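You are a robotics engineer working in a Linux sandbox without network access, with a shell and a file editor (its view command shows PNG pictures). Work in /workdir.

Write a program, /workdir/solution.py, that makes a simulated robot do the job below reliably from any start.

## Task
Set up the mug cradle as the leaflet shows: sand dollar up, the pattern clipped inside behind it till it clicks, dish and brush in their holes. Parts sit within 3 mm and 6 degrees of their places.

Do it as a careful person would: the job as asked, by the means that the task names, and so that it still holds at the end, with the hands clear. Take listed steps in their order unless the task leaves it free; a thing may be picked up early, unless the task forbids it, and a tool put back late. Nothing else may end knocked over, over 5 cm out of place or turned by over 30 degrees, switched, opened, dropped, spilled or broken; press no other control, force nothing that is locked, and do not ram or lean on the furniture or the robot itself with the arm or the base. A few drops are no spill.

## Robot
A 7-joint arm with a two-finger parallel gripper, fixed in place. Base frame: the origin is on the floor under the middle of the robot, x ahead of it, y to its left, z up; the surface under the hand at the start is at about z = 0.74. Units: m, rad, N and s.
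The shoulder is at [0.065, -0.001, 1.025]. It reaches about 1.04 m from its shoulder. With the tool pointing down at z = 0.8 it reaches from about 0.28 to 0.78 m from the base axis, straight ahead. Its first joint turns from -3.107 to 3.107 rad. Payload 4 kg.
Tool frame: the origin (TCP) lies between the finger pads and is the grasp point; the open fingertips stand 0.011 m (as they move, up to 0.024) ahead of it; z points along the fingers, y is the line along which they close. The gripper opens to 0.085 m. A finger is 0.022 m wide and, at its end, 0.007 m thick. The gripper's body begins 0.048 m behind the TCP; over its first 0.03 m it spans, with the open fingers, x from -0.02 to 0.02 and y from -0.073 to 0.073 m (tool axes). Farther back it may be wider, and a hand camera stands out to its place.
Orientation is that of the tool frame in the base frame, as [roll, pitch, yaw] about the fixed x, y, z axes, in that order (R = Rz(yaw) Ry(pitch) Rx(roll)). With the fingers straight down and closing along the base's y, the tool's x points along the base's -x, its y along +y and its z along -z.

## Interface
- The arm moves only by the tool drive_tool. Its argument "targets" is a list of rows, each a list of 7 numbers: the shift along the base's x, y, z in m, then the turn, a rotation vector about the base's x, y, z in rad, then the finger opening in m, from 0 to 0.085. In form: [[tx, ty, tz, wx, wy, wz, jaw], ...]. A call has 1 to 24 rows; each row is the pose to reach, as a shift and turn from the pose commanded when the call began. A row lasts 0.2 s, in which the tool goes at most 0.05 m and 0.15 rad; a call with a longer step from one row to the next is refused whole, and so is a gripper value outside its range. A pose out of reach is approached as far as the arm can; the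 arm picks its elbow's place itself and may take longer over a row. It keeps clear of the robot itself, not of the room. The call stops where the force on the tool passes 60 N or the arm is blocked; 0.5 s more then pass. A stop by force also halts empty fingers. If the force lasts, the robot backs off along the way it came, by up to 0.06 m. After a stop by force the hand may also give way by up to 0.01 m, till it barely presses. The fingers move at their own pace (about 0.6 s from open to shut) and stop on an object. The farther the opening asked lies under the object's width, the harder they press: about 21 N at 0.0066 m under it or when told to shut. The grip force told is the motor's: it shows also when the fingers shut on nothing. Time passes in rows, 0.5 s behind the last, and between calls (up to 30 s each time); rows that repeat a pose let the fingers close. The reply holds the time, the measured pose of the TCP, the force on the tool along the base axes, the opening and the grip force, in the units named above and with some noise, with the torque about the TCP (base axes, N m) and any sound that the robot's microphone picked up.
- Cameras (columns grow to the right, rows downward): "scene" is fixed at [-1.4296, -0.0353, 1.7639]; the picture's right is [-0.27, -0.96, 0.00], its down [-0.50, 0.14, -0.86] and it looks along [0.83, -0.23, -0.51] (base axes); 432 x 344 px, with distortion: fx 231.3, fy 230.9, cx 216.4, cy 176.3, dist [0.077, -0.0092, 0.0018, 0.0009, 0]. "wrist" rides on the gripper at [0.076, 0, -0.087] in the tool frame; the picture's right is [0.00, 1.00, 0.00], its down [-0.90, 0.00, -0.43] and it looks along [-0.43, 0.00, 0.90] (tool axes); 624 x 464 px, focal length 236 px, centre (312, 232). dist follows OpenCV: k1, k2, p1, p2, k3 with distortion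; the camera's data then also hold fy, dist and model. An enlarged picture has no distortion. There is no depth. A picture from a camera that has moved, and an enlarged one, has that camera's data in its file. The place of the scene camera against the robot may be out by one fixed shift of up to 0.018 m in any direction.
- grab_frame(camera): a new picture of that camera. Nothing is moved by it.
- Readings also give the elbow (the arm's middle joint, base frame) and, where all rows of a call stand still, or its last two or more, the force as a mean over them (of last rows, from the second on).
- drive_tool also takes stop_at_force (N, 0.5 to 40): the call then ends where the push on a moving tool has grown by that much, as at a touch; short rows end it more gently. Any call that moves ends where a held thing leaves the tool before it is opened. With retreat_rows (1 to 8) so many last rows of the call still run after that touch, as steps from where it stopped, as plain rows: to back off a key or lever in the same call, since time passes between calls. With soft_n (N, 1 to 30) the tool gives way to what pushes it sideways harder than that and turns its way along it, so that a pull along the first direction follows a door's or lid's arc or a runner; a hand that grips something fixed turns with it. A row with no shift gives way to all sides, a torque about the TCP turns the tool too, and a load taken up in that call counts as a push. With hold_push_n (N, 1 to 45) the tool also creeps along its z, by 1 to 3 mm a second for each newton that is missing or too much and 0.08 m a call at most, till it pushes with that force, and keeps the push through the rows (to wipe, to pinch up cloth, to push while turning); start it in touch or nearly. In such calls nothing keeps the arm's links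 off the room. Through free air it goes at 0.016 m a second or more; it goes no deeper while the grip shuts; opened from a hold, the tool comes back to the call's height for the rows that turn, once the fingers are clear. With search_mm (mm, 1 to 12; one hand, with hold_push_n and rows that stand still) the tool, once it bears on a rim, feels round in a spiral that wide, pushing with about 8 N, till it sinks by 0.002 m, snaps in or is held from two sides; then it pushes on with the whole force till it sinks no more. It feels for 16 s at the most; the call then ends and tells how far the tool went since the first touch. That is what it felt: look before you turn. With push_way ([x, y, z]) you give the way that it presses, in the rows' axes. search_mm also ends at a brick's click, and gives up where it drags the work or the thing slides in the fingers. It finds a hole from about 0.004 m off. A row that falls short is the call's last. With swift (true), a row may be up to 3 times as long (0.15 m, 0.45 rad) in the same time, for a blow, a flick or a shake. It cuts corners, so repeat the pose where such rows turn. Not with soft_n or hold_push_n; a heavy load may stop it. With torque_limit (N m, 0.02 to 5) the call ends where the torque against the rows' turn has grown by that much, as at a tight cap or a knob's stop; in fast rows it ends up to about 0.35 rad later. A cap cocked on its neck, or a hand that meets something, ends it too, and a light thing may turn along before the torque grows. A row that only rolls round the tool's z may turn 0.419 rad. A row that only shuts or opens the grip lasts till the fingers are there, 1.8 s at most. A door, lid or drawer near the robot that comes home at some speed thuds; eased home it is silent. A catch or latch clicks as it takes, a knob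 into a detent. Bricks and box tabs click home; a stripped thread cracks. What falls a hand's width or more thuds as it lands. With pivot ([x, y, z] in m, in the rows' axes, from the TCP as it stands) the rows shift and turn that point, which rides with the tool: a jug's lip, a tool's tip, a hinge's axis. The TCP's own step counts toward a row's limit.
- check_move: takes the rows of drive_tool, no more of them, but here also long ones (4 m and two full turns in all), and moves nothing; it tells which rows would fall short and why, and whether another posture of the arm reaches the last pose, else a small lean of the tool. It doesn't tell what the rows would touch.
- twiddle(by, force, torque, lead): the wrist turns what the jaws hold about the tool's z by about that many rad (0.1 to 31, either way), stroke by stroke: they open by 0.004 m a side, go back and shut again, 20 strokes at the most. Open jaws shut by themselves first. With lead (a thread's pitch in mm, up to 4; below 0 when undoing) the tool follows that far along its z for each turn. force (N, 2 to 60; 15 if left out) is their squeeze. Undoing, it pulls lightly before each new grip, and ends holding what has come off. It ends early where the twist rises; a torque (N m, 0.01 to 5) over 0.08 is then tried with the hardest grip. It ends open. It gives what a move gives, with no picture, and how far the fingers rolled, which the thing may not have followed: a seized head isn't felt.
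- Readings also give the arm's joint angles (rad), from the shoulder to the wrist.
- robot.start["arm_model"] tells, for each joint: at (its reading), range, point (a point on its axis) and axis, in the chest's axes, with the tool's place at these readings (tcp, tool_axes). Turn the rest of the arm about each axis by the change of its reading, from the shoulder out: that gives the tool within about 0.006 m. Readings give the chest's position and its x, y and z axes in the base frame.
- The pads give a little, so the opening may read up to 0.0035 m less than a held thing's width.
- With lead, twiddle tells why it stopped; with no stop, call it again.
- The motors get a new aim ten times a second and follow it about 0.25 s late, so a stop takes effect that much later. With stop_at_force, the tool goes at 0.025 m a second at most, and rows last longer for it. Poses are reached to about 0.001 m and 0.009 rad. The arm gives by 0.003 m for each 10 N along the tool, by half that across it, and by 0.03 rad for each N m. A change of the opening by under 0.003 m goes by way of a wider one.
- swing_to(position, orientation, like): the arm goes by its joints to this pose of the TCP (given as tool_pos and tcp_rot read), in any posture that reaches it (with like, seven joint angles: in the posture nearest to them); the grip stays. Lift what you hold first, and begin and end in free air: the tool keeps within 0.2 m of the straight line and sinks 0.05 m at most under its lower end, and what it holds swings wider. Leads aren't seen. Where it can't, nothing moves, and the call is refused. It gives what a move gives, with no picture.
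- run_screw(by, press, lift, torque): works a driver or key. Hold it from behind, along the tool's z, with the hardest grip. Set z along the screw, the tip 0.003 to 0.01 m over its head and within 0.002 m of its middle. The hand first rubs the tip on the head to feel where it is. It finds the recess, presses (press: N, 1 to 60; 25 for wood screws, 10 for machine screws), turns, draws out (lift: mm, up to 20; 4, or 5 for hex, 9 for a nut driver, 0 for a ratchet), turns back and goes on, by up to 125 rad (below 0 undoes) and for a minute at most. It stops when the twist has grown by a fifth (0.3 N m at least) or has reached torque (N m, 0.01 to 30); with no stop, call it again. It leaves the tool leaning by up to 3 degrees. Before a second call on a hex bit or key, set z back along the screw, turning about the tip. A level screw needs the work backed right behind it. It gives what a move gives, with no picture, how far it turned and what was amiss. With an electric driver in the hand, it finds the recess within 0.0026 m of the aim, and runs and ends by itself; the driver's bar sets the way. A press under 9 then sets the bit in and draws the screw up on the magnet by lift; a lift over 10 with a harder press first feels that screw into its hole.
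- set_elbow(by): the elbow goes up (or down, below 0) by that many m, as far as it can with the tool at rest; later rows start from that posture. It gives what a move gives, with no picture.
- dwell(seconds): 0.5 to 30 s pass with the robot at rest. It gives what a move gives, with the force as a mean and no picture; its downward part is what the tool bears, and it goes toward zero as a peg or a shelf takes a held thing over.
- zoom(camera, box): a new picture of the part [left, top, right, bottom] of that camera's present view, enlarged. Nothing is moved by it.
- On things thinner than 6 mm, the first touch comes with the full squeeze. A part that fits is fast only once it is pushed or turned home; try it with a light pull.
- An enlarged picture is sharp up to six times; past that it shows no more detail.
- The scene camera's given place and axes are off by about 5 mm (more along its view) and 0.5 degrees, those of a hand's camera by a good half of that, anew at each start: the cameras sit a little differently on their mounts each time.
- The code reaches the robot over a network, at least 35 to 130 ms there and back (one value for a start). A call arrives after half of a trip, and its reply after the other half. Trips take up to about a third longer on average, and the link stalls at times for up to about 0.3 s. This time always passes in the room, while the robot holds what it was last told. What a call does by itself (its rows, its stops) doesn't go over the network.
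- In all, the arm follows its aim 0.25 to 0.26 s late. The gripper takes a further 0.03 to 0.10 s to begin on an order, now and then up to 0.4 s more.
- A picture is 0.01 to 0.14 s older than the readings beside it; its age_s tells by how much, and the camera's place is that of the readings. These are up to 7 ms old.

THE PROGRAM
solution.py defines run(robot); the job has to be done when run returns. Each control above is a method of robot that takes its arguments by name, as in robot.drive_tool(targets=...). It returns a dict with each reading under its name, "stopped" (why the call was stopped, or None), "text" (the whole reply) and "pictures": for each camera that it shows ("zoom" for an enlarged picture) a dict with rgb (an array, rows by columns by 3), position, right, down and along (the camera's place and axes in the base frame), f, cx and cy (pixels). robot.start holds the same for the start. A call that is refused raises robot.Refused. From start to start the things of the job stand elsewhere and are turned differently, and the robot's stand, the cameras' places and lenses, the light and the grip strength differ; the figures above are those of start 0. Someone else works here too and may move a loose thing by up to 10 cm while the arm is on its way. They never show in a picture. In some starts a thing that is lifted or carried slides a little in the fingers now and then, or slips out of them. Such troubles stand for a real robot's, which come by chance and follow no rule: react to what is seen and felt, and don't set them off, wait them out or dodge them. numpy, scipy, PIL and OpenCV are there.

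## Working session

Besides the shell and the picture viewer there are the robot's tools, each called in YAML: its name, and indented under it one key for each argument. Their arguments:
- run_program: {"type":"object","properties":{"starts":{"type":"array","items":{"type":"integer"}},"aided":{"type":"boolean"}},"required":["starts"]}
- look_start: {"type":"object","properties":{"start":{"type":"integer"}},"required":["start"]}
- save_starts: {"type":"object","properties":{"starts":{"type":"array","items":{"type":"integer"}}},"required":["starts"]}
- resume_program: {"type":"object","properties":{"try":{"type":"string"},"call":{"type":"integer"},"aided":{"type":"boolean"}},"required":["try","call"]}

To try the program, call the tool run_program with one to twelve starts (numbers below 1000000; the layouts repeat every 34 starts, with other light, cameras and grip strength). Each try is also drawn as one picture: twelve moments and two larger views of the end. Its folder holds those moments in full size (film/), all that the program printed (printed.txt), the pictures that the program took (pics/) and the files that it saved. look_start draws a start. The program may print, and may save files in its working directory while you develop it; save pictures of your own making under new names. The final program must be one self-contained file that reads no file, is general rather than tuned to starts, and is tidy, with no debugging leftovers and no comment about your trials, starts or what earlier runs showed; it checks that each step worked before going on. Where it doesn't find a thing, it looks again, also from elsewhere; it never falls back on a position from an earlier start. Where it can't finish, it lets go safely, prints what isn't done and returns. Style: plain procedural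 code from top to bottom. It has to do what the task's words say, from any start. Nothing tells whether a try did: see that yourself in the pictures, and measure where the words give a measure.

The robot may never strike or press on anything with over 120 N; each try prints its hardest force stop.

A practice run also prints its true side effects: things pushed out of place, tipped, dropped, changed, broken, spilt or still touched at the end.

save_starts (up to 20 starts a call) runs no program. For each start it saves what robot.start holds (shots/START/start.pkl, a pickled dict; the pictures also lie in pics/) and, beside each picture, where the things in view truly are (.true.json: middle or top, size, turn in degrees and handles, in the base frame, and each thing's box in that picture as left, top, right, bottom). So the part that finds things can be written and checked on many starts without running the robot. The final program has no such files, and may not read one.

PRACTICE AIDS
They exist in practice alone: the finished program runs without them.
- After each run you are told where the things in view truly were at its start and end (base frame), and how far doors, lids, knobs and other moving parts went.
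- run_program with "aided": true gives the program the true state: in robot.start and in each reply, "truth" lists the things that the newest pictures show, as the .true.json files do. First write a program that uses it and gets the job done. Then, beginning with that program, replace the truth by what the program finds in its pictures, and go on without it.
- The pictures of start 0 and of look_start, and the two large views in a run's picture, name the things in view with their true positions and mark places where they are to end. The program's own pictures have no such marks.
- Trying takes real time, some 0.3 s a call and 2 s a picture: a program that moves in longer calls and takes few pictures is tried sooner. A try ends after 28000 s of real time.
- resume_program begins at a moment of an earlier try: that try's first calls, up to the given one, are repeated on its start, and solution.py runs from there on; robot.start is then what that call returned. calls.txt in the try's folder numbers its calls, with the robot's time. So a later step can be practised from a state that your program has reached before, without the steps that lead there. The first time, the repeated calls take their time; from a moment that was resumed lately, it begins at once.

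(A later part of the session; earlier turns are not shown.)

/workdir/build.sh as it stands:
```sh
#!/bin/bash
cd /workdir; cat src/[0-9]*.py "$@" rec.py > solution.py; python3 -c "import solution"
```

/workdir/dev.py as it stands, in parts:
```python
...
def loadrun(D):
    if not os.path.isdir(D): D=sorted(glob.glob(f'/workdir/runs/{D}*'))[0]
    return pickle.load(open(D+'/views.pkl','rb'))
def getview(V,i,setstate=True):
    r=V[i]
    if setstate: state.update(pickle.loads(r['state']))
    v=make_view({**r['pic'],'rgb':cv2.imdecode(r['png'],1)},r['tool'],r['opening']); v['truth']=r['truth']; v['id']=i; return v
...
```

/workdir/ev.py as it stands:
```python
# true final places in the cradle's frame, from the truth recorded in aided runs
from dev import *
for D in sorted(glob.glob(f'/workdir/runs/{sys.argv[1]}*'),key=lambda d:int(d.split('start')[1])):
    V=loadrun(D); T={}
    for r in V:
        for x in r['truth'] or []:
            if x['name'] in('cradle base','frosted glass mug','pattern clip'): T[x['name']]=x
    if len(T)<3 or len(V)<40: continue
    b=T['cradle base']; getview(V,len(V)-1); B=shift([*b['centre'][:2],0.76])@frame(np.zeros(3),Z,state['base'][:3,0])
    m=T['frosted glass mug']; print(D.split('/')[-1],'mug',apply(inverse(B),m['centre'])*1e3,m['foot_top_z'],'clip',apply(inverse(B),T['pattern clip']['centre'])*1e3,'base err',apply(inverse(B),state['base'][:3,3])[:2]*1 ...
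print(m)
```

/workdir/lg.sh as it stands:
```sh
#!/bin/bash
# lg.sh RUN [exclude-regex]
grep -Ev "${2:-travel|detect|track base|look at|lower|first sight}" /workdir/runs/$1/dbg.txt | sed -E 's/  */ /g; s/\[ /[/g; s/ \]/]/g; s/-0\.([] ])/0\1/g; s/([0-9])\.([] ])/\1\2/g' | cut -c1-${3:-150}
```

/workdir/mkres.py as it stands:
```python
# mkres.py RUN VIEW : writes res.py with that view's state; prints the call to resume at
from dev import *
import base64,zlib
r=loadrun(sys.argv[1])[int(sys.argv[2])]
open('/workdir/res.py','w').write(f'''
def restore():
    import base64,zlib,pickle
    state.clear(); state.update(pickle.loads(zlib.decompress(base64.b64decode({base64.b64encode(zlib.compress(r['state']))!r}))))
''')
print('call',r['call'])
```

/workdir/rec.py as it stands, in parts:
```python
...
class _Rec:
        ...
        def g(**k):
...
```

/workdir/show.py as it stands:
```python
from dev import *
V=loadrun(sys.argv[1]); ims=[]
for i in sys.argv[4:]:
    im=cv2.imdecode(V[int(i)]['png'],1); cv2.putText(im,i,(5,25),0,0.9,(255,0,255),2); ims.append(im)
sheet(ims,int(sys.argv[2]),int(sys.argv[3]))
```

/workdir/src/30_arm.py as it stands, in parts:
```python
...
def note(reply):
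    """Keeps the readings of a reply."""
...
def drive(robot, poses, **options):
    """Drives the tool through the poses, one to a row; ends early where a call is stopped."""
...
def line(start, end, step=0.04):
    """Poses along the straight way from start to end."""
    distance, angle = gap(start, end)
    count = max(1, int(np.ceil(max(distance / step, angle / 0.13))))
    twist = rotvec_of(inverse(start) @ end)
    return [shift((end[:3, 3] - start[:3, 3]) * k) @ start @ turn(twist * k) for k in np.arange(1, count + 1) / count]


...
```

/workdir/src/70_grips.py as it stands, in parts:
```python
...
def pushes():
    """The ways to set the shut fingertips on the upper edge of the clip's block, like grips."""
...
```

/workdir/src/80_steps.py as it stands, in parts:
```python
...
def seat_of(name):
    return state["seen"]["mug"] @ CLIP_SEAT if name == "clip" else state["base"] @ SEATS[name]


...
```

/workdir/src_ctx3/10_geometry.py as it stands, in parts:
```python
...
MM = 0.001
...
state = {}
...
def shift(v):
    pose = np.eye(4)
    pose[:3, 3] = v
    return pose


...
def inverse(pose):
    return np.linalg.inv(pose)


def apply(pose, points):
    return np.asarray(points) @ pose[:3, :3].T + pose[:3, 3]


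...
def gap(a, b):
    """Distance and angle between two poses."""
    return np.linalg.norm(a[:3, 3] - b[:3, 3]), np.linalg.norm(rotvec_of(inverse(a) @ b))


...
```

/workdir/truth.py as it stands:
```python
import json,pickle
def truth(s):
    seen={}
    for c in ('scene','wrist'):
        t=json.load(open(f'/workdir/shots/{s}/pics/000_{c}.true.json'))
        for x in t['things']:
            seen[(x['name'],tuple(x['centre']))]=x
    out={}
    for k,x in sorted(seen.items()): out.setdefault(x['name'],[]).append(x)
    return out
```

run_program:
  starts: [0,4,7,10,11,12]
  aided: true

```text
start 0: the program ran to its end; ended at 528 s after 339 calls; force stops 0; side effects: none; picture: runs/026_start0/film.png
truly, at the start (base frame, m): cradle base middle [0.327, 0.411, 0.75], turned -150.0 degrees; notched saddle middle [0.049, 0.691, 0.779], turned -54.0 degrees; red peg middle [0.081, 0.546, 0.787], turned -54.0 degrees; notched saddle middle [0.085, 0.642, 0.779], turned -54.0 degrees; red peg middle [0.178, 0.618, 0.787], turned -54.0 degrees; frosted glass mug middle [0.489, 0.233, 0.805], turned -25.0 degrees; paint dish middle [0.451, 0.126, 0.77], turned -45.0 degrees; cradle parts board middle [0.091, 0.634, 0.749], turned -54.0 degrees
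truly, at the end (base frame, m): cradle base middle [0.327, 0.411, 0.75], turned -150.0 degrees; notched saddle middle [0.321, 0.421, 0.783], turned -150.0 degrees; red peg middle [0.381, 0.353, 0.791], turned -83.0 degrees; notched saddle middle [0.367, 0.447, 0.783], turned -150.0 degrees; frosted glass mug middle [0.362, 0.421, 0.837], turned 120.0 degrees; paint dish middle [0.227, 0.409, 0.762], turned 25.0 degrees; chubby blue brush middle [0.272, 0.31, 0.825], turned 25.0 degrees; pattern clip middle [0.335, 0.429, 0.889], turned 120.0 degrees; cradle parts board middle [0.091, 0.634, 0.749], turned -54.0 degrees; leaflet middle [0.532, 0.639, 0.873], turned -52.0 degrees
not done: []

start 4: the program ran to its end; ended at 238 s after 115 calls; force stops 0; side effects: none; picture: runs/026_start4/film.png
truly, at the start (base frame, m): cradle base middle [0.332, 0.561, 0.75], turned -132.0 degrees; notched saddle middle [0.056, 0.773, 0.779], turned -49.0 degrees; red peg middle [0.1, 0.632, 0.787], turned -49.0 degrees; notched saddle middle [0.096, 0.728, 0.779], turned -49.0 degrees; red peg middle [0.19, 0.711, 0.787], turned -49.0 degrees; frosted glass mug middle [0.489, 0.38, 0.805], turned -24.0 degrees; paint dish middle [0.452, 0.272, 0.77], turned -44.0 degrees; chubby blue brush middle [0.521, 0.213, 0.821], turned -44.0 degrees; pattern clip middle [0.643, 0.361, 0.816], turned -44.0 degrees
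truly, at the end (base frame, m): cradle base middle [0.332, 0.561, 0.75], turned -132.0 degrees; notched saddle middle [0.358, 0.608, 0.783], turned 48.0 degrees; red peg middle [0.1, 0.631, 0.787], turned -49.0 degrees; notched saddle middle [0.323, 0.569, 0.783], turned -132.0 degrees; red peg middle [0.374, 0.726, 0.748], turned 58.0 degrees; frosted glass mug middle [0.489, 0.38, 0.805], turned -24.0 degrees; paint dish middle [0.452, 0.272, 0.77], turned -44.0 degrees; chubby blue brush middle [0.521, 0.213, 0.821], turned -44.0 degrees; pattern clip middle [0.643, 0.361, 0.816], turned -44.0 degrees; cradle parts board middle [0.102, 0.72, 0.749], turned -49.0 degrees
truly, parts that move: curing oven door turns from 0 (shut) to 88 (open) degrees: -0 at the start, -0 to -0 on the way, -0 at the end
not done: ['foot peg', 'handle peg', 'mug', 'clip', 'dish', 'brush']

start 7: the program ran to its end; ended at 221 s after 116 calls; force stops 0; side effects: none; picture: runs/026_start7/film.png
truly, at the start (base frame, m): cradle base middle [0.434, 0.195, 0.75], turned -92.0 degrees; notched saddle middle [0.504, 0.589, 0.779], turned -99.0 degrees; red peg middle [0.425, 0.465, 0.787], turned -99.0 degrees; notched saddle middle [0.495, 0.53, 0.779], turned -99.0 degrees; red peg middle [0.543, 0.447, 0.787], turned -99.0 degrees; frosted glass mug middle [0.543, -0.081, 0.805], turned -77.0 degrees; paint dish middle [0.434, -0.117, 0.77], turned -97.0 degrees; chubby blue brush middle [0.428, -0.207, 0.821], turned -97.0 degrees; pattern clip middle [0.603, -0.228, 0.798], turned 97.0 degrees; mug board middle [0.524, -0.128, 0.789], turned -97.0 degrees
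truly, at the end (base frame, m): cradle base middle [0.434, 0.195, 0.75], turned -92.0 degrees; notched saddle middle [0.422, 0.196, 0.783], turned 88.0 degrees; red peg middle [0.424, 0.464, 0.787], turned -99.0 degrees; notched saddle middle [0.424, 0.247, 0.783], turned 88.0 degrees; red peg middle [0.525, 0.351, 0.76], turned -136.0 degrees; frosted glass mug middle [0.543, -0.081, 0.805], turned -77.0 degrees; paint dish middle [0.434, -0.117, 0.77], turned -97.0 degrees; chubby blue brush middle [0.428, -0.207, 0.821], turned -97.0 degrees; pattern clip middle [0.603, -0.228, 0.798], turned 97.0 degrees
not done: ['foot peg', 'handle peg', 'mug', 'clip', 'dish', 'brush']

start 10: the program ran to its end; ended at 513 s after 322 calls; force stops 0; side effects: none; picture: runs/026_start10/film.png
truly, at the start (base frame, m): cradle base middle [0.317, 0.416, 0.75], turned -45.0 degrees; notched saddle middle [0.014, 0.696, 0.779], turned -50.0 degrees; red peg middle [0.054, 0.554, 0.787], turned -50.0 degrees; notched saddle middle [0.052, 0.65, 0.779], turned -50.0 degrees; red peg middle [0.147, 0.631, 0.787], turned -50.0 degrees; frosted glass mug middle [0.511, 0.264, 0.805], turned -27.0 degrees; paint dish middle [0.468, 0.158, 0.77], turned -47.0 degrees; chubby blue brush middle [0.533, 0.096, 0.821], turned -47.0 degrees; pattern clip middle [0.676, 0.243, 0.798], turned -46.0 degrees; mug board middle [0.535, 0.22, 0.789], turned -47.0 degrees; leaflet middle [0.542, 0.612, 0.873], turned -46.0 degrees
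truly, at the end (base frame, m): cradle base middle [0.317, 0.416, 0.75], turned -45.0 degrees; notched saddle middle [0.308, 0.407, 0.783], turned 135.0 degrees; red peg middle [0.359, 0.483, 0.791], turned -75.0 degrees; notched saddle middle [0.271, 0.444, 0.783], turned -45.0 degrees; red peg middle [0.244, 0.472, 0.791], turned -55.0 degrees; frosted glass mug middle [0.298, 0.446, 0.837], turned -135.0 degrees; paint dish middle [0.343, 0.318, 0.762], turned -72.0 degrees; chubby blue brush middle [0.428, 0.388, 0.825], turned -32.0 degrees; pattern clip middle [0.297, 0.418, 0.889], turned -135.0 degrees; cradle parts board middle [0.059, 0.642, 0.749], turned -50.0 degrees; leaflet middle [0.542, 0.612, 0.873], turned -46.0 degrees
not done: []

start 11: the program ran to its end; ended at 163 s after 71 calls; force stops 0; side effects: none; picture: runs/026_start11/film.png
truly, at the start (base frame, m): cradle base middle [0.252, 0.431, 0.75], turned 70.0 degrees; notched saddle middle [-0.026, 0.714, 0.779], turned -36.0 degrees; red peg middle [0.048, 0.586, 0.787], turned -36.0 degrees; notched saddle middle [0.022, 0.679, 0.779], turned -36.0 degrees; red peg middle [0.118, 0.684, 0.787], turned -36.0 degrees; frosted glass mug middle [0.465, 0.278, 0.805], turned -26.0 degrees; paint dish middle [0.425, 0.171, 0.77], turned -46.0 degrees; chubby blue brush middle [0.491, 0.109, 0.821], turned -46.0 degrees; pattern clip middle [0.619, 0.254, 0.816], turned -46.0 degrees; cradle parts board middle [0.031, 0.673, 0.749], turned -36.0 degrees
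truly, at the end (base frame, m): cradle base middle [0.252, 0.431, 0.75], turned 70.0 degrees; notched saddle middle [-0.026, 0.714, 0.779], turned -36.0 degrees; red peg middle [0.048, 0.586, 0.787], turned -36.0 degrees; notched saddle middle [0.135, 0.664, 0.776], turned 81.0 degrees; red peg middle [0.152, 0.68, 0.766], turned -98.0 degrees; frosted glass mug middle [0.465, 0.278, 0.805], turned -26.0 degrees; paint dish middle [0.425, 0.171, 0.77], turned -46.0 degrees; chubby blue brush middle [0.491, 0.109, 0.821], turned -46.0 degrees; pattern clip middle [0.619, 0.254, 0.816], turned -46.0 degrees; cradle parts board middle [0.031, 0.673, 0.749], turned -36.0 degrees
truly, parts that move: curing oven door turns from 0 (shut) to 88 (open) degrees: -0 at the start, -0 to -0 on the way, -0 at the end
not done: ['rear saddle', 'front saddle', 'foot peg', 'handle peg', 'mug', 'clip', 'dish', 'brush']

start 12: the program ran to its end; ended at 350 s after 211 calls; force stops 0; side effects: none; picture: runs/026_start12/film.png
truly, at the start (base frame, m): cradle base middle [0.332, 0.42, 0.75], turned -127.0 degrees; notched saddle middle [0.0, 0.652, 0.779], turned -33.0 degrees; red peg middle [0.081, 0.529, 0.787], turned -33.0 degrees; notched saddle middle [0.05, 0.62, 0.779], turned -33.0 degrees; red peg middle [0.146, 0.63, 0.787], turned -33.0 degrees; frosted glass mug middle [0.488, 0.233, 0.805], turned -27.0 degrees; paint dish middle [0.446, 0.127, 0.77], turned -47.0 degrees; chubby blue brush middle [0.511, 0.065, 0.821], turned -47.0 degrees; pattern clip middle [0.641, 0.206, 0.816], turned -47.0 degrees; mug board middle [0.512, 0.188, 0.789], turned -47.0 degrees
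truly, at the end (base frame, m): cradle base middle [0.332, 0.42, 0.75], turned -128.0 degrees; notched saddle middle [0.322, 0.427, 0.784], turned -127.0 degrees; red peg middle [0.404, 0.386, 0.791], turned -60.0 degrees; notched saddle middle [0.354, 0.469, 0.783], turned -128.0 degrees; red peg middle [0.379, 0.5, 0.791], turned -41.0 degrees; frosted glass mug middle [0.355, 0.436, 0.837], turned 143.0 degrees; paint dish middle [0.445, 0.127, 0.77], turned -47.0 degrees; pattern clip middle [0.323, 0.429, 0.888], turned 142.0 degrees; cradle parts board middle [0.058, 0.615, 0.749], turned -33.0 degrees; leaflet middle [0.539, 0.618, 0.873], turned -49.0 degrees
CRASH (spot(views, kind, rest, middle, half) for rest in RESTS[kind]), key=lambda found: -found[0])
                                                                      ~~~~~^^^^^^
KeyError: 'clipped mug'
```

```bash
cd /workdir && for s in 4 7 11; do echo == $s; ./lg.sh 026_start$s 'travel|detect|track base|look at|first sight|PLAN' 130 | tail -12;  grep -B3 -m1 "left the tool" runs/026_start$s/log.txt | cut -c1-120; done; for s in 12; do echo == $s; ./lg.sh 026_start$s 'travel|detect|track base|first sight' 130 | sed -n '/PLAN mug/,/Traceback/p' ; done; python3 ev.py 026
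```

```text
== 4
[c18 v11] base [332.2 561.4 760] [0 0 -131.8] 0.9783 [78.8 1.2 -89] [-25.9 0 90.1]
[c25 v13] gripped 0.0121 [0.15 -0.05 -0.03]
[c34 v14] tap [0.79 5.64 20.51] [0.4 0 1.1]
[c37 v14] tap [-0.96 0.15 0.06] [0.2 -0.7 -0.2]
[c48 v17] gripped 0.0122 [-0.01 0.08 0.11]
[c55 v18] tap [-0.88 5.11 8.16] [-0.6 -0.4 0.4]
[c58 v18] tap [-0.6 0.11 -1.91] [1 0.4 -0.1]
[c68 v21] gripped 0.0161 [-0.09 0.1 0.12]
[c70 v21] ! ['heard: thud', 'stopped in row 13: the held thing left the tool; the commanded pose is now the measured one']
[c71 v21] TROUBLE the foot peg slipped out of the fingers
[c115 v42] TROUBLE the foot peg is nowhere in sight
68 drive 2  t132.1 p[0.1911, 0.7091, 0.8165] F[-0.5, 0.1, 0.3] M[-0.02, 0.0, 0.01] o0.0161 g37.4 q[ 1.2  1.1 -0.2  0.9  
69 drive 6  t133.9 p[0.19, 0.7092, 0.8311] F[0.0, 0.1, -0.9] M[0.02, -0.01, 0.0] o0.0161 g37.3 q[ 1.2  1.  -0.2  0.9  0.
70 drive 4  t135.4 p[0.1893, 0.7101, 0.8868] F[-0.4, 0.1, -0.2] M[0.01, -0.02, -0.03] o0.0161 g38.4 q[ 1.2  1.  -0.2  0.
71 drive 13  t138.9 p[0.3832, 0.6354, 0.8916] F[0.3, -0.7, -0.5] M[0.01, 0.01, 0.01] o0.0001 g30.2 q[ 1.   1.  -0.2  0.8
== 7
[c17 v10] base [434.1 195 759.9] [0 0 -92.1] 0.9945 [77.1 0.8 -87.7] [-25.6 -0.4 89.8]
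[c24 v12] gripped 0.012 [0.23 -0.02 0.13]
[c32 v13] tap [0.42 5.15 9.62] [-0.2 -0.3 0.2]
[c35 v13] tap [0.32 -0.39 8.02] [-0.4 0.1 0.4]
[c38 v13] tap [-0.47 0.67 0.43] [-0.6 0.9 0]
[c49 v16] gripped 0.012 [-0.09 0.07 -0.01]
[c57 v17] tap [1.55 4.84 9.17] [-0.1 0.7 0]
[c60 v17] tap [-0.46 -0.18 -0.88] [-0.3 -1.3 0.5]
[c70 v20] gripped 0.016 [0.04 -0.04 -0.06]
[c72 v20] ! ['stopped in row 10: the held thing left the tool; the commanded pose is now the measured one']
[c73 v20] TROUBLE the foot peg slipped out of the fingers
[c116 v41] TROUBLE the foot peg is nowhere in sight
70 drive 2  t129.8 p[0.5432, 0.4457, 0.8159] F[-0.1, 0.3, -1.0] M[-0.04, -0.01, 0.02] o0.016 g20.9 q[ 1.   1.1  0.6  0.9
71 drive 6  t131.6 p[0.5436, 0.446, 0.8312] F[0.5, 0.2, -0.2] M[0.0, 0.01, 0.01] o0.016 g20.5 q[ 0.9  1.1  0.6  0.9 -0.5
72 drive 4  t132.9 p[0.5428, 0.4471, 0.8882] F[0.3, -0.4, -0.3] M[-0.02, 0.0, 0.01] o0.016 g20.7 q[ 0.9  1.   0.6  0.8 -
73 drive 12  t135.3 p[0.4559, 0.3052, 0.8901] F[0.7, 0.3, -0.2] M[-0.05, 0.12, 0.01] o0.0 g16.4 q[ 1.1  0.7  0.7  1.6 -0
== 11
[c16 v10] base [252.4 431.1 759.9] [0 0 69.5] 0.9634 [74.7 -4.5 -88.4] [-25.5 0.2 90.4]
[c23 v12] gripped 0.0121 [0.07 0.03 -0.03]
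[c25 v12] ! ['stopped in row 11: the held thing left the tool; the commanded pose is now the measured one']
[c26 v12] TROUBLE the rear saddle slipped out of the fingers
[c71 v33] TROUBLE the rear saddle is nowhere in sight
23 drive 2  t44.9 p[0.0392, 0.7018, 0.7917] F[0.8, -0.2, -0.5] M[-0.01, 0.0, -0.03] o0.0121 g20.6 q[ 1.5  1.1 -0.5  1.  
24 drive 6  t46.7 p[0.0396, 0.7018, 0.8051] F[0.2, 0.6, -0.9] M[0.0, -0.03, -0.03] o0.0121 g20.6 q[ 1.5  1.1 -0.5  1.   
25 drive 4  t48.1 p[0.0394, 0.702, 0.8622] F[-0.7, -0.4, -1.2] M[0.0, -0.02, 0.01] o0.0121 g20.4 q[ 1.5  1.  -0.5  0.9  
26 drive 21  t50.9 p[0.1866, 0.5574, 0.9467] F[2.2, 0.1, 0.7] M[-0.08, 0.29, 0.03] o0.0001 g17.1 q[ 1.3  0.7 -0.4  1.3  
== 12
[c108 v30] PLAN mug 2.486 [-54.3 -1 91.6] [-173.9 -34.8 -88.5] [0.07 0.54 0.02 1.78 -0.87 0.81 1.71] [1.44 0.43 0.03 2.31 2.15 0.5
[c110 v31] look at mug [0.4 0.6 0] [0 0 0] 1
[c113 v32] look at mug [-0.1 0 0] [0 0 0] 0.9878
[c115 v32] gripped 0.0061 [-0.25 0.07 -0.04]
[c121 v34] in hand [0.6 -1.7 0.6] [0.4 -1.2 0.7] 1
[c123 v35] in hand [0 -0.7 0.3] [-0.8 -0.4 0] 1
[c127 v36] in hand [-0.7 0.5 -0.2] [0.1 0.4 0.1] 0.9552
[c127 v36] bed [0.55 0.16 0.6] [-0.3 -0.7 -1.2] [-0.5 1 0.4] [0.6 0.2 1.3]
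[c135 v39] inspect rear saddle [0 0 0.1] [-0.1 -0.2 -0.2] 0.9737 38
[c135 v39] inspect front saddle [0.1 -0.1 0.2] [-0.5 0.2 0.2] 1 50
[c135 v39] inspect foot peg [0 0 0] [0 0 0] 0 0
[c135 v39] inspect handle peg [-0.3 0.2 0] [0.2 0 -0.1] 0.9211 77
[c135 v39] inspect mug [-0.5 0.7 -1.3] [0.1 0.4 -0.4] 0.8811 228
[c141 v42] PLAN clip 4.755 [0 -12.3 24] [-180 60 -90] [0.06 0.56 -0.02 2.01 -1.95 0.57 -0.66] [1.09 0.16 0.01 2.25 0.16 0.34 -0.31
[c143 v43] look at clip [0.6 0.3 0] [0 0 -0.3] 0.8057
[c146 v44] look at clip [0 -0.2 0] [0 0 0.1] 0.8589
[c148 v44] gripped 0.0161 [-0.08 -0.04 -0.07]
[c154 v46] in hand [0.4 0.1 0.9] [0.1 -0.1 -0.3] 0.942
[c155 v47] look at mug [0 0 0.3] [0 0 0] 0.9677
[c157 v48] look at mug [0.3 0.1 -0.6] [0 0 0] 0.9674
[c159 v49] in hand [0 -2.2 0.1] [0.3 0 -0.1] 0.7529
[c161 v49] push 0 -1 2.464 1.792 [0.53 -1.84 -0.45]
[c162 v49] push 1.6 0.68 4.398 3.404 [0.17 -1.42 -1.87]
[c165 v49] PLAN push 2.115 [0 -29.5 24.9] [-180 72 -90] [1.04 0.27 0 1.8 0.02 0.87 -0.13]
[c167 v50] look at mug [-0.4 0 -0.1] [0 0 0] 0.9167
[c168 v51] look at clip [0.3 0.2 1.7] [0 -0.4 0.1] 0.793
[c171 v51] push 0 -1 0.1037 -0.04825 [0.19 -0.96 -0.76]
[c172 v51] push 1.6 0.3499 0.7728 0.6147 [0.9 -0.31 -2.95]
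[c173 v51] push 3.2 1.864 2.493 1.787 [0.74 0.35 -4.16]
[c174 v51] push 4.8 3.534 4.766 2.374 [0.5 0.37 -5.39]
[c175 v51] push 6.4 4.93 8.538 4.633 [0.79 0.27 -7.09]
[c176 v51] push 8 6.512 9.94 5.16 [0.87 0.37 -8.45]
[c177 v51] push 9.6 8.007 13.41 6.671 [0.66 0.34 -9.5]
[c178 v51] push 11.2 9.391 17.01 8.259 [0.79 0.42 -10.18]
[c179 v51] push 12.8 10.67 19.11 10.53 [0.83 0.22 -11.32]
[c179 v51] ! ['heard: snap']
[c180 v51] push 14.4 12.55 22.71 12.98 [0.99 0.11 -12.25]
[c180 v51] ! ['heard: pop']
[c182 v51] PLAN clipped mug 2.455 [0 69.5 116] [180 68 90] [1.04 0.26 0 1.89 0.04 0.72 -0.15] [1.04 0.29 0 1.76 0.05 0.83 -0.15]
[c184 v52] look at clipped mug [0 -0.2 1.6] [0 0 0] 0.8385
[c187 v53] look at clipped mug [-0.3 0 -0.4] [0 0 0] 0.8995
[c189 v53] gripped 0.0162 [0.06 -0.14 -0.16]
[c191 v54] in hand [-1.4 10.3 -5.2] [6.2 0.7 0.2] 0.9571
[c193 v55] in hand [1.3 8.1 -4.1] [3.8 -0.6 0] 0.9859
[c197 v56] in hand [-1 2.9 -1.3] [1.2 0.4 -0.1] 0.9429
[c197 v56] bed [0.48 0.25 5.82] [-0.1 -1.2 2.4] [-0.7 8.7 -0.1] [1.4 0.3 -0.2]
[c205 v59] inspect rear saddle [0 0 0] [-0.1 0 0] 1 38
[c205 v59] inspect front saddle [-0.1 0 0.2] [-0.1 0.3 0] 0.7903 60
[c205 v59] inspect foot peg [0 0 0] [0 0 0] 0 0
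[c205 v59] inspect handle peg [-0.5 0.4 -0.1] [0.4 0.4 0] 0.8462 79
[c205 v59] inspect clipped mug [0.6 10.4 -5.1] [6.4 -1.5 -2.2] 0.2686 535
[c211 v62] Traceback (most recent call last):
026_start0 mug [-35.27   9.01  77.  ] [0.775, 0.899] clip [-15.98 -11.51 129.  ] base err [-0.14 -0.24]
026_start4 mug [ 29.35 237.8   45.  ] [0.758, 0.852] clip [-59.63 364.92  56.  ] base err [-0.3  -0.14]
026_start7 mug [271.82 119.04  45.  ] [0.758, 0.852] clip [416.52 184.38  38.  ] base err [0.09 1.06]
026_start10 mug [-34.65   7.75  77.  ] [0.775, 0.899] clip [-15.55 -12.74 129.  ] base err [0.48 0.02]
026_start12 mug [-26.69   8.53  77.  ] [0.775, 0.899] clip [ -1.67 -12.62 128.  ] base err [0.33 0.13]
{'name': 'frosted glass mug', 'centre': [0.355, 0.436, 0.837], 'size': [0.153, 0.112, 0.094], 'yaw': 143.0, 'tilt': 83, 'foot_top_z': [0.775, 0.899]}
```

```bash
cd /workdir && for s in 0 10; do echo == $s; ./lg.sh 026_start$s 'travel|detect|track base|first sight|inspect (rear|front|handle)' 110 | sed -n '/PLAN mug/,$p' | grep -Ev "look at (mug|dish|brush)|gripped" ; done; sed -n '178,183p' runs/026_start12/log.txt | cut -c1-110; python3 show.py 026_start11 3 420 13 14 15; cp pics/a.png pics/b.png;  python3 show.py 026_start7 3 420 21 22 23; cp pics/a.png pics/c.png; python3 show.py 026_start4 3 420 22 23 24; python3 -c "
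import cv2,numpy as np
cv2.imwrite('pics/a.png',np.vstack([cv2.imread(f'pics/{x}.png') for x in 'bca']))"
```

```text
== 0
[c172 v29] PLAN mug 1.341 [-52.7 13.1 91.6] [-173.9 -34.8 -103.5] [0.1 0.47 0.03 1.91 -0.99 0.64 1.64] [1.48 0
[c185 v33] in hand [0.3 0.8 0] [0.9 -1.4 -0.8] 0.9706
[c187 v34] in hand [-0.3 -0.1 0.3] [-0.3 0 0] 1
[c191 v35] in hand [-0.2 0.4 0] [0.1 0 0] 0.9254
[c191 v35] bed [0.39 1.24 -1.32] [0.4 0.7 -1] [1.1 -1 0.2] [0.3 -0.4 0.1]
[c199 v38] inspect foot peg [-0.2 0 -0.4] [-0.2 0.3 0] 0.95 16
[c199 v38] inspect mug [-0.2 -0.7 -0.5] [0.1 0.5 0.5] 0.9581 194
[c205 v41] PLAN clip 3.931 [0 -7 27.9] [-180 -40 90] [0.23 0.55 0.06 1.67 -0.73 0.54 1.17] [1.62 0.3 -0.01 2.4
[c207 v42] look at clip [0.2 -0.1 0] [0 0 -0.1] 0.844
[c210 v43] look at clip [0 0.4 0] [0 0 0.1] 0.8273
[c218 v45] in hand [0 -0.3 -1.2] [-1.2 0 0] 1
[c223 v48] in hand [0 -1.1 2.1] [-2.7 0 0] 0.9688
[c225 v48] push 0 -1 1.748 1.079 [0.46 -1.69 0.82]
[c226 v48] push 1.6 0.5028 3.763 1.883 [0.43 -1.64 -0.24]
[c227 v48] push 3.2 1.903 6.182 3.051 [0.68 -1.5 -1.28]
[c230 v48] PLAN push 2.482 [0 -29.5 24.9] [-180 72 -90] [1.15 0.29 0 1.78 0.15 0.92 -0.69]
[c234 v50] look at clip [0.2 0.2 2] [0 1.1 -0.1] 0.7199
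[c237 v50] push 0 -1 0.3989 0.03995 [1.11 -0.94 1.54]
[c238 v50] push 1.6 0.3202 2.005 2.233 [1.39 -0.92 -0.12]
[c239 v50] push 3.2 2.336 3.423 2.918 [1.3 0.28 -1.03]
[c240 v50] push 4.8 4.339 7.157 4.882 [1.45 0.86 -2.72]
[c241 v50] push 6.4 6.391 10.43 7.015 [1.06 0.87 -3.5]
[c242 v50] push 8 8.591 14.04 8.755 [1.63 0.75 -4.95]
[c243 v50] push 9.6 10.79 16.83 10.08 [1.97 0.87 -5.62]
[c243 v50] ! ['heard: snap']
[c244 v50] push 11.2 12.99 21.23 12.11 [2.18 0.65 -7.07]
[c246 v50] PLAN clipped mug 2.559 [0 68.1 117.2] [-180 -64 -90] [1.2 0.27 -0.01 1.91 0.32 0.72 2.26] [1.16 0.2
[c249 v51] look at clipped mug [-0.6 -0.4 3] [0 0 0] 0.8592
[c252 v52] look at clipped mug [0 -0.2 1.3] [0 0 0] 0.9018
[c256 v53] in hand [-3.6 -2.5 3] [-1.8 1.9 0.1] 0.6667
[c258 v54] in hand [-0.4 -0.4 0.3] [-0.2 0.3 -0.1] 0.6667
[c262 v55] in hand [3.2 -1.3 0.8] [-0.7 -1.8 -0.4] 0.7054
[c262 v55] bed [-0.03 -1.5 0.26] [-0.2 2 -1.6] [1.7 -1.1 0.7] [-0.4 -1.5 -0.6]
[c270 v58] inspect foot peg [-0.1 0.2 0.4] [0.1 -0.8 0] 0.7759 27
[c270 v58] inspect clipped mug [2.3 0.5 -4] [0.8 -0.7 1.3] 0.9555 475
[c270 v58] PLAN clipped mug 2.361 [0 68.1 117.2] [-180 -64 -90] [1.23 0.27 -0.01 1.92 0.37 0.73 2.19] [1.16 0.
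[c273 v59] look at clipped mug [0.4 -0.1 0.4] [0 0 0] 0.6583
[c276 v60] look at clipped mug [-0.2 -0.2 1.6] [0 0 0] 0.7902
[c280 v61] in hand [-0.5 -1.4 0.4] [-1.2 -0.1 -0.3] 0.7769
[c282 v62] in hand [0.4 -0.5 0.2] [-0.3 -0.1 0.1] 0.7846
[c286 v63] in hand [0.3 -0.4 -0.2] [-0.1 -0.1 0.2] 0.771
[c286 v63] bed [0.3 -0.43 0.72] [-0.2 0.7 -1.7] [-0.1 0.3 0.2] [0.3 0.2 0.2]
[c294 v66] inspect foot peg [-0.1 0 -0.5] [-0.4 0 0] 1 21
[c294 v66] inspect clipped mug [-0.1 -0.1 -0.7] [0.9 0.4 0.7] 0.9719 485
[c294 v66] PLAN dish 0.9675 [0 0 33.2] [180 0 90] [0.31 0.48 0 1.9 0 0.76 1.26] [1.18 0.55 0 1.8 0 0.79 1.61]
[c308 v69] tap [1.08 5.43 9.93] [-1 -1.2 1.1]
[c311 v69] tap [0.12 0.18 0.23] [-0.2 0.1 0.1]
[c314 v70] PLAN brush 0.4847 [0 0 104.5] [180 0 90] [0.14 0.45 0 1.59 0 1.1 0.73] [0.96 0.31 0 1.92 0 0.91 1.1
[c328 v73] tap [0.7 5.5 11.55] [0.2 -0.2 -0.2]
[c331 v73] tap [-0.23 0.09 0] [-0.5 -0.2 0.4]
[c339 v76] inspect foot peg [0.1 -0.1 -0.2] [-0.3 -0.1 0] 0.6 9
[c339 v76] inspect clipped mug [0.9 -0.2 -0.5] [0.7 -0.1 0.9] 0.9647 444
[c339 v76] inspect dish [-0.4 0.3 -0.1] [-0.3 -0.3 0] 1 360
[c339 v76] inspect brush [-0.1 1.5 0.2] [0.9 0.3 0] 0.8 444
== 10
[c107 v29] PLAN mug 1.194 [-52.7 13.1 91.6] [-173.9 -34.8 -103.5] [0.18 0.5 0.04 1.86 -0.98 0.59 1.52] [0.5 0.
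[c120 v33] in hand [-0.6 -5.3 -3.4] [-1.3 -0.6 -0.3] 0.9429
[c122 v34] in hand [0.2 -0.5 0.2] [-0.6 -0.4 -0.1] 0.9275
[c126 v35] in hand [0 0.6 -0.2] [0.3 -0.1 0] 0.9275
[c126 v35] bed [0.87 0.19 -0.79] [-0.8 -0.7 -1.5] [0.2 -0.3 0.5] [0.8 -0.1 0.3]
[c135 v38] inspect foot peg [-0.1 0.3 -0.4] [0.4 -0.1 0] 0.961 77
[c135 v38] inspect mug [0.1 0 0.1] [0.7 0.2 0.1] 0.9457 182
[c141 v41] PLAN clip 2.946 [0 5.1 28.8] [-180 -20 90] [0.28 0.7 0.01 1.34 -0.31 0.77 0.71] [0.25 0.92 0.01 1.5
[c143 v42] look at clip [-0.1 -1 0.1] [0 -0.2 -2.9] 0.6908
[c146 v43] look at clip [0 0.2 0] [0 0 0] 0.7385
[c154 v45] in hand [0.1 1.3 0.2] [-1.4 0.1 0.2] 0.9737
[c159 v48] in hand [0 0.3 0.7] [-0.3 0.1 0.2] 0.9536
[c161 v48] push 0 -1 -1.171 0.2189 [0.94 -0.7 0.13]
[c162 v48] push 1.6 0.8023 1.591 0.9936 [0.04 0.61 -1.79]
[c163 v48] push 3.2 2.301 3.059 2.728 [-0.24 0.93 -2.97]
[c164 v48] push 4.8 4.301 5.78 3.863 [-0.05 1.21 -3.78]
[c167 v48] PLAN push 0.5742 [0 -26.6 30.8] [-180 -56 90] [0.58 0.49 0.01 1.59 -0.51 1.22 -1.14]
[c170 v50] look at clip [-0.4 0.3 2.4] [0 2 -0.2] 0.5969
[c173 v50] push 0 -1 1.08 0.7885 [-0.29 -1.65 0.23]
[c174 v50] push 1.6 0.5243 2.184 1.444 [-0.86 -1.05 -1.68]
[c175 v50] push 3.2 2.1 4.871 2.808 [-1.08 -0.25 -2.63]
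[c176 v50] push 4.8 3.687 5.847 3.726 [-1.22 -0.05 -3.5]
[c177 v50] push 6.4 5.488 10.18 5.104 [-1.19 0.36 -3.82]
[c178 v50] push 8 6.895 11.2 6.803 [-0.87 -0.1 -4.92]
[c179 v50] push 9.6 8.896 14.41 7.673 [-1.66 0.02 -5.64]
[c180 v50] push 11.2 10.53 17.75 9.579 [-2.28 -0.11 -6.58]
[c181 v50] push 12.8 12.28 20.98 10.37 [-2.09 -0.08 -7.41]
[c181 v50] ! ['heard: snap']
[c182 v50] push 14.4 13.62 25.01 12.27 [-2.24 0.08 -8.71]
[c184 v50] PLAN clipped mug 0.8328 [0 61.4 122.2] [-180 -40 -90] [0.46 0.62 0.01 1.62 -0.75 1.3 -0.87] [0.51 0
[c186 v51] look at clipped mug [0.2 0 0.2] [0 0 0] 0.9568
[c189 v52] look at clipped mug [0.4 0.1 -1.3] [0 0 0] 0.799
[c193 v53] in hand [0 -2.6 3.9] [-1.6 0.1 0.1] 0.8963
[c195 v54] in hand [0.1 -0.3 0.3] [-0.2 0 -0.2] 0.9207
[c199 v55] in hand [-0.4 -1.3 0.7] [-0.8 0.2 0.1] 0.8537
[c199 v55] bed [-0.25 -0.29 0.42] [-0.6 0.1 -1.2] [-0.7 -0.8 0.5] [-0.3 0.5 0]
[c208 v58] inspect foot peg [-0.3 0.4 -0.2] [0.2 0.1 -0.1] 1 78
[c208 v58] inspect clipped mug [-1.3 -3.2 3] [-1.1 0.4 -0.4] 0.9416 445
[c208 v58] PLAN clipped mug 1.121 [0 61.4 122.2] [-180 -40 -90] [0.46 0.61 0.01 1.61 -0.71 1.3 -0.91] [0.51 0.
[c211 v59] look at clipped mug [-0.2 -0.1 0.3] [0 0 0] 0.9245
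[c214 v60] look at clipped mug [0 -0.1 0.8] [0 0 0] 0.8923
[c218 v61] in hand [-0.6 -3.6 0.5] [-2 0.2 -0.1] 0.773
[c220 v62] in hand [-0.3 -2.1 2.9] [-0.3 0.2 0] 0.7134
[c224 v63] in hand [-0.9 -0.8 0.7] [-0.6 0.5 0.3] 0.7683
[c224 v63] bed [0.04 -1.12 2.34] [-0.3 -0.3 -0.5] [-2 1.5 1] [0 0.9 0.4]
[c233 v66] inspect foot peg [0 0.1 -0.2] [0 -0.1 -0.1] 1 80
[c233 v66] inspect clipped mug [-1.5 1.5 3.5] [2.2 0.8 -0.2] 0.9237 450
[c233 v66] PLAN clipped mug 1.133 [0 61.4 122.2] [-180 -40 -90] [0.43 0.64 0.01 1.6 -0.75 1.34 -0.85] [0.51 0.
[c236 v67] look at clipped mug [-0.3 0.1 -1.2] [0 0 0] 0.9057
[c239 v68] look at clipped mug [-0.2 0.3 -3.1] [0 0 0] 0.6888
[c243 v69] in hand [0.9 -3.4 5.9] [-2 -0.4 -0.1] 0.908
[c245 v70] in hand [0 -0.3 0.2] [-0.2 0 -0.1] 0.9383
[c249 v71] in hand [-0.2 -0.1 0] [-0.2 0.2 0.3] 0.9074
[c249 v71] bed [2.03 -0.41 -0.33] [-0.6 0.1 -3] [-0.6 -0.7 2] [0.1 0.2 0.3]
[c251 v72] in hand [0.1 -0.6 0.2] [-0.4 -0.1 -0.1] 0.9264
[c253 v73] in hand [-0.1 -0.2 0.1] [-0.2 0 0.2] 0.8889
[c257 v74] in hand [0 0 0.1] [-0.1 -0.1 -0.1] 0.7469
[c257 v74] bed [0.74 -0.15 -0.29] [-0.9 0.1 -1.8] [-0.1 -0.4 0.8] [0.3 -0.3 0.1]
[c266 v77] inspect foot peg [-0.1 0.2 -0.2] [0.2 0.1 -0.1] 1 79
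[c266 v77] inspect clipped mug [-0.9 0 0.3] [0.9 0.5 -0.1] 0.9391 441
[c266 v77] PLAN dish 1.076 [0 0 33.2] [180 0 90] [0.37 0.53 0 1.81 0 0.8 -0.19] [0.84 0.52 0 1.86 0 0.76 -1.1]
[c281 v80] tap [0.03 4.56 14.61] [0.4 0 0.2]
[c284 v80] tap [1.23 0.28 -0.1] [-0.5 -0.6 0.1]
[c287 v81] PLAN brush 0.3633 [0 0 104.5] [180 0 90] [0.2 0.49 0 1.53 0.01 1.12 -0.73] [0.81 0.63 0 1.36 0 1.15
[c301 v84] tap [-0.66 4.73 8.31] [-0.5 -0.2 0.4]
[c304 v84] tap [0.8 0 7.5] [-0.1 -0.5 -0.2]
[c307 v84] tap [-1.08 0.05 8.21] [-0.1 0.3 0]
[c310 v84] tap [-0.43 1.31 8.21] [0.1 -0.1 0.1]
[c313 v84] tap [0.72 0.89 -1.59] [-0.4 -0.1 -0.2]
[c322 v87] inspect foot peg [-0.5 0.6 -0.3] [0.3 0 0] 0.9481 76
[c322 v87] inspect clipped mug [0 0.7 -0.4] [1.3 0 -0.3] 0.9517 412
[c322 v87] inspect dish [-0.3 -0.2 -0.7] [0.2 0.2 0] 0.9936 314
[c322 v87] inspect brush [0 1.7 -0.3] [0.8 0.1 0] 0.6993 575
178 drive 4  t299.7 p[0.3135, 0.4162, 0.9286] F[-3.4, -5.4, 17.6] M[-0.13, 0.09, 0.02] o0.0002 g16.2 q[ 0.7  0
179 drive 4  t301.1 p[0.3142, 0.4172, 0.9287] F[-5.9, -6.3, 20.5] M[-0.17, 0.11, 0.02] o0.0002 g16.6 q[ 0.7  0
180 drive 4  t302.4 p[0.3147, 0.418, 0.9287] F[-5.9, -7.5, 23.7] M[-0.18, 0.17, 0.0] o0.0002 g16.0 q[ 0.7  0.5
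181 drive 11  t305.2 p[0.3073, 0.406, 0.9425] F[0.0, 0.7, -0.6] M[-0.01, 0.01, 0.01] o0.0002 g20.3 q[ 0.7  0.4
182 drive 9  t307.5 p[0.2897, 0.3824, 0.9861] F[-0.4, 0.5, 0.2] M[0.04, 0.01, -0.01] o0.0002 g20.7 q[ 0.6  0.3
183 drive 8  t311.5 p[0.2926, 0.3887, 0.9599] F[-0.3, -0.7, 0.1] M[0.04, 0.0, -0.01] o0.0401 g0.0 q[ 0.7  0.3 
```

View /workdir/pics/a.png

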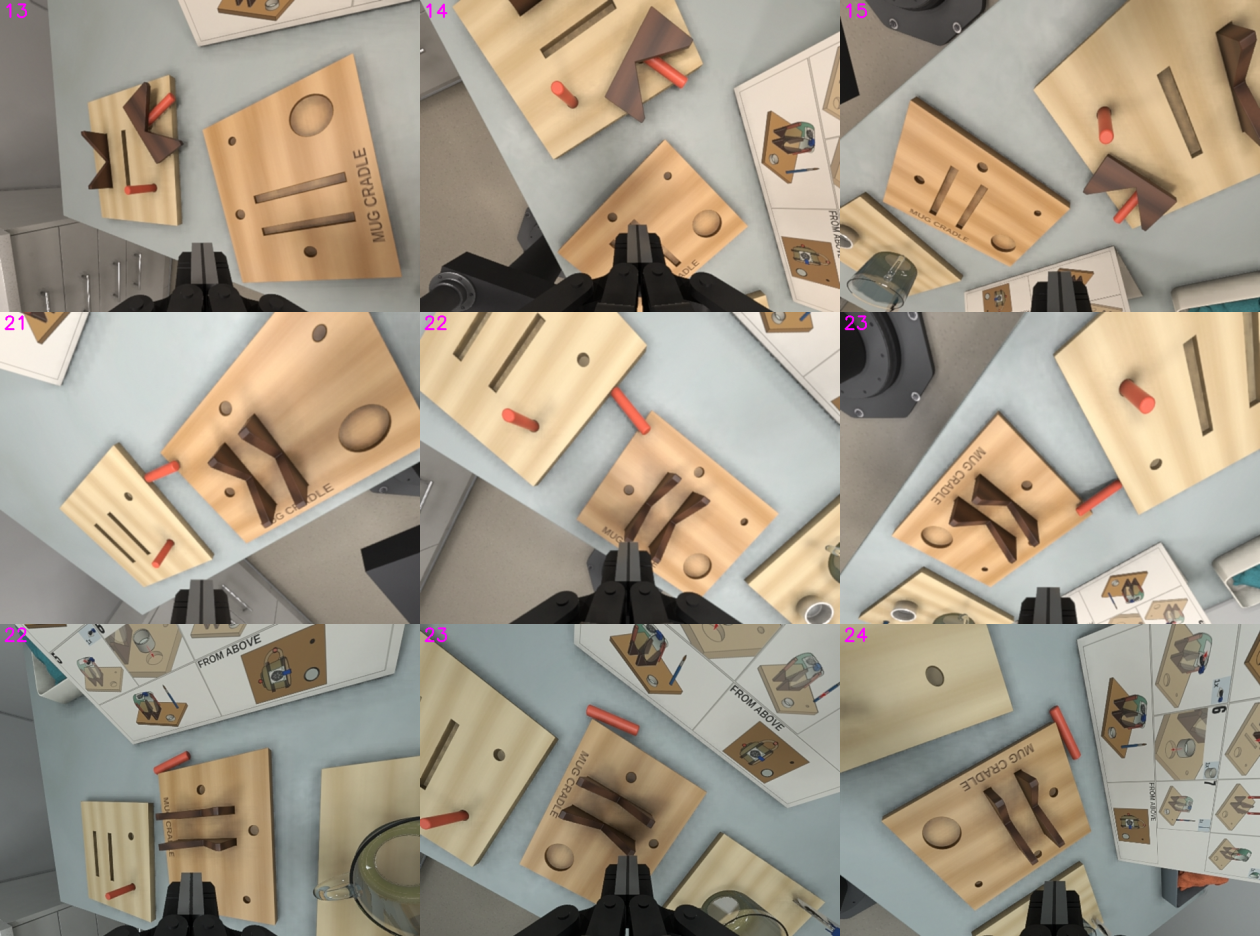

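```bash
cd /workdir && cat > tm.py <<'EOF'
# true mug and clip place at each picture, in the cradle's frame
from dev import *
V=loadrun(sys.argv[1]); a,b=int(sys.argv[2]),int(sys.argv[3])
for i in range(a,min(b+1,len(V))):
    r=V[i]; getview(V,i); T={}
    for x in r['truth'] or []: T.setdefault(x['name'],[]).append(x)
    B=inverse(state['base']); f=lambda n:' '.join(f"{np.round(apply(B,x['centre'])*1e3,1)} t{x.get('tilt','')}" for x in T.get(n,[]))
    print(i,r['call'],r['who'][-2:][0][:8],r['who'][-1][:12],'mug',f('frosted glass mug'),'clip',f('pattern clip'),'sad',[(round(apply(B,x['centre'])[0]*1e3,1).item(),x.get('tilt','')) for x in T.get('notched saddle',[])])
EOF
python3 tm.py 026_start10 47 75; python3 tm.py 026_start0 49 57;  python3 tm.py 026_start12 49 54
```

```text
47 157 look_at_ look_at_part mug [-34.5   8.9  77. ] t83 clip [ 65.9 -10.8 136. ] t80 sad [(-1.2, 0), (-52.9, 0)]
48 159 hang_cli look_in_hand mug [-34.5   8.9  77. ] t83 clip [  1.6 -11.6 134. ] t80 sad [(-1.2, 0), (-52.9, 0)]
49 169 look_at_ look_at_part mug [-35.2   8.2  77. ] t82 clip [-15.4 -11.6 129. ] t82 sad [(0.9, 2), (-52.9, 1)]
50 170 click_cl look_at_part mug [-35.2   8.2  77. ] t82 clip [-15.4 -11.6 129. ] t82 sad [(0.9, 2), (-52.9, 1)]
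51 186 pick look_at_part mug [-38.7   8.9  77. ] t83 clip [-19.6 -11.6 130. ] t83 sad [(0.2, 1), (-52.9, 0)]
52 189 pick look_at_part mug [-38.7   8.9  77. ] t83 clip [-19.6 -11.6 130. ] t83 sad [(0.2, 1), (-52.9, 0)]
53 193 bed_mug look_in_hand mug [-37.3   8.9  89. ] t81 clip [-19.6 -11.6 142. ] t81 sad [(-0.5, 0), (-52.9, 0)]
54 195 bed_mug look_in_hand mug [-36.6   8.2  89. ] t82 clip [-18.2 -11.6 142. ] t82 sad [(-0.5, 0), (-52.9, 0)]
55 199 bed_mug look_in_hand mug [-35.2   8.2  77. ] t82 clip [-17.5 -12.3 130. ] t82 sad [(-0.5, 0), (-52.9, 0)]
56 203 inspect look_round mug [-35.2   8.2  77. ] t83 clip [-15.4 -13.  129. ] t83 sad [(-0.5, 0), (-52.9, 0)]
57 205 inspect look_round mug [-35.2   8.2  77. ] t83 clip [-15.4 -13.  129. ] t83 sad [(-0.5, 0), (-52.9, 0)]
58 208 inspect look_round mug [-35.2   8.2  77. ] t83 clip [-15.4 -13.  129. ] t83 sad [(-0.5, 0), (-52.9, 0)]
59 211 pick look_at_part mug [-35.    8.1  77. ] t83 clip [-15.2 -13.1 129. ] t83 sad [(-0.3, 0), (-52.6, 0)]
60 214 pick look_at_part mug [-35.    8.1  77. ] t83 clip [-15.2 -13.1 129. ] t83 sad [(-0.3, 0), (-52.6, 0)]
61 218 bed_mug look_in_hand mug [-28.6   7.4  89. ] t79 clip [-13.  -12.4 143. ] t79 sad [(-0.3, 0), (-52.6, 0)]
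62 220 bed_mug look_in_hand mug [-33.6   8.1  87. ] t80 clip [-17.3 -12.4 140. ] t80 sad [(-0.3, 0), (-52.6, 0)]
63 224 bed_mug look_in_hand mug [-35.    8.1  78. ] t80 clip [-18.7 -12.4 132. ] t80 sad [(-0.3, 0), (-54.1, 3)]
64 228 inspect look_round mug [-30.8   8.1  77. ] t83 clip [-11.6 -12.4 129. ] t83 sad [(-0.3, 0), (-52.6, 0)]
65 230 inspect look_round mug [-30.8   8.1  77. ] t83 clip [-11.6 -12.4 129. ] t83 sad [(-0.3, 0), (-52.6, 0)]
66 233 inspect look_round mug [-30.8   8.1  77. ] t83 clip [-11.6 -12.4 129. ] t83 sad [(-0.3, 0), (-52.6, 0)]
67 236 pick look_at_part mug [-30.6   8.4  77. ] t83 clip [-11.5 -12.  129. ] t83 sad [(-0.2, 0), (-52.5, 0)]
68 239 pick look_at_part mug [-30.6   8.4  77. ] t83 clip [-11.5 -12.  129. ] t83 sad [(-0.2, 0), (-52.5, 0)]
69 243 bed_mug look_in_hand mug [-31.3   7.7  91. ] t83 clip [-11.5 -12.  143. ] t83 sad [(-0.2, 0), (-52.5, 0)]
70 245 bed_mug look_in_hand mug [-37.    9.2  91. ] t82 clip [-18.6 -12.1 144. ] t82 sad [(-0.2, 0), (-52.5, 0)]
71 249 bed_mug look_in_hand mug [-33.4   8.4  78. ] t82 clip [-15.  -12.8 130. ] t82 sad [(-0.2, 0), (-52.5, 0)]
72 251 bed_mug look_in_hand mug [-33.4   7.   90. ] t82 clip [-15.  -14.2 142. ] t82 sad [(-0.2, 0), (-52.5, 0)]
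73 253 bed_mug look_in_hand mug [-35.5   7.7  91. ] t82 clip [-17.1 -13.5 144. ] t82 sad [(-0.2, 0), (-52.5, 0)]
74 257 bed_mug look_in_hand mug [-34.8   8.4  77. ] t82 clip [-16.4 -12.8 130. ] t83 sad [(-0.2, 0), (-52.5, 0)]
75 261 inspect look_round mug [-34.8   8.4  77. ] t83 clip [-15.7 -12.1 129. ] t83 sad [(-0.2, 0), (-52.5, 0)]
49 233 look_at_ look_at_part mug [-36.7   8.3  77. ] t82 clip [-16.6 -12.7 130. ] t82 sad [(0.0, 1), (-53.3, 1)]
50 234 click_cl look_at_part mug [-36.7   8.3  77. ] t82 clip [-16.6 -12.7 130. ] t82 sad [(0.0, 1), (-53.3, 1)]
51 249 pick look_at_part mug [-38.1   8.   77. ] t83 clip [-18.8 -12.6 129. ] t83 sad [(0.0, 1), (-52.5, 0)]
52 252 pick look_at_part mug [-38.1   8.   77. ] t83 clip [-18.8 -12.6 129. ] t83 sad [(0.0, 1), (-52.5, 0)]
53 256 bed_mug look_in_hand mug [-38.1   8.   91. ] t82 clip [-18.8 -12.6 144. ] t82 sad [(0.0, 0), (-52.5, 0)]
54 258 bed_mug look_in_hand mug [-35.7  10.1  90. ] t83 clip [-17.  -11.3 142. ] t83 sad [(0.0, 0), (-52.5, 0)]
55 262 bed_mug look_in_hand mug [-38.5   9.3  78. ] t84 clip [-19.2 -11.2 130. ] t84 sad [(0.0, 1), (-51.9, 0)]
56 266 inspect look_round mug [-39.    8.5  77. ] t83 clip [-19.7 -12.  130. ] t83 sad [(0.0, 0), (-51.9, 0)]
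57 268 inspect look_round mug [-39.    8.5  77. ] t83 clip [-19.7 -12.  130. ] t83 sad [(0.0, 0), (-51.9, 0)]
49 159 hang_cli look_in_hand mug [-37.    8.8  77.2] t83 clip [ -2.6 -11.5 133.2] t80 sad [(-0.4, 0), (-52.6, 0)]
50 167 look_at_ look_at_part mug [-37.    8.8  77.2] t83 clip [-16.8 -11.  129.2] t83 sad [(-0.4, 0), (-52.6, 0)]
51 168 click_cl look_at_part mug [-37.    8.8  77.2] t83 clip [-16.8 -11.  129.2] t83 sad [(-0.4, 0), (-52.6, 0)]
52 184 pick look_at_part mug [-39.8   9.2  77.2] t83 clip [-19.6 -10.6 129.2] t83 sad [(-0.4, 0), (-53.2, 0)]
53 187 pick look_at_part mug [-39.8   9.2  77.2] t83 clip [-19.6 -10.6 129.2] t83 sad [(-0.4, 0), (-53.2, 0)]
54 191 bed_mug look_in_hand mug [-40.    7.8  89.2] t82 clip [-20.4 -11.2 144.2] t83 sad [(0.2, 0), (-52.6, 0)]
```

```bash
cd /workdir && python3 mkres.py 026_start12 51 && cat > x.py <<'EOF'
def run(robot):
    restore(); note(robot.start); state["jaw"]=0
    seat=seat_of("clip"); g=min(pushes(),key=lambda p:gap(seat@p[1],state["tool"])[1])[1]
    state["aim"]=seat@shift(np.array([0,12.55,-14.4])*MM)@g
    ready=seat@g@shift(-Z*0.012)
    for p in line(state["aim"],ready,0.002):
        reply = drive(robot, [p] * 4)
        print(apply(inverse(seat),(p@inverse(g))[:3,3])[1:]*1e3, state["force"]@seat[:3,:3], apply(inverse(seat),(state["tool"]@inverse(g))[:3,3])[1:]*1e3, reply.get("heard"))
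EOF
./build.sh res.py x.py
```

```text
call 168
```

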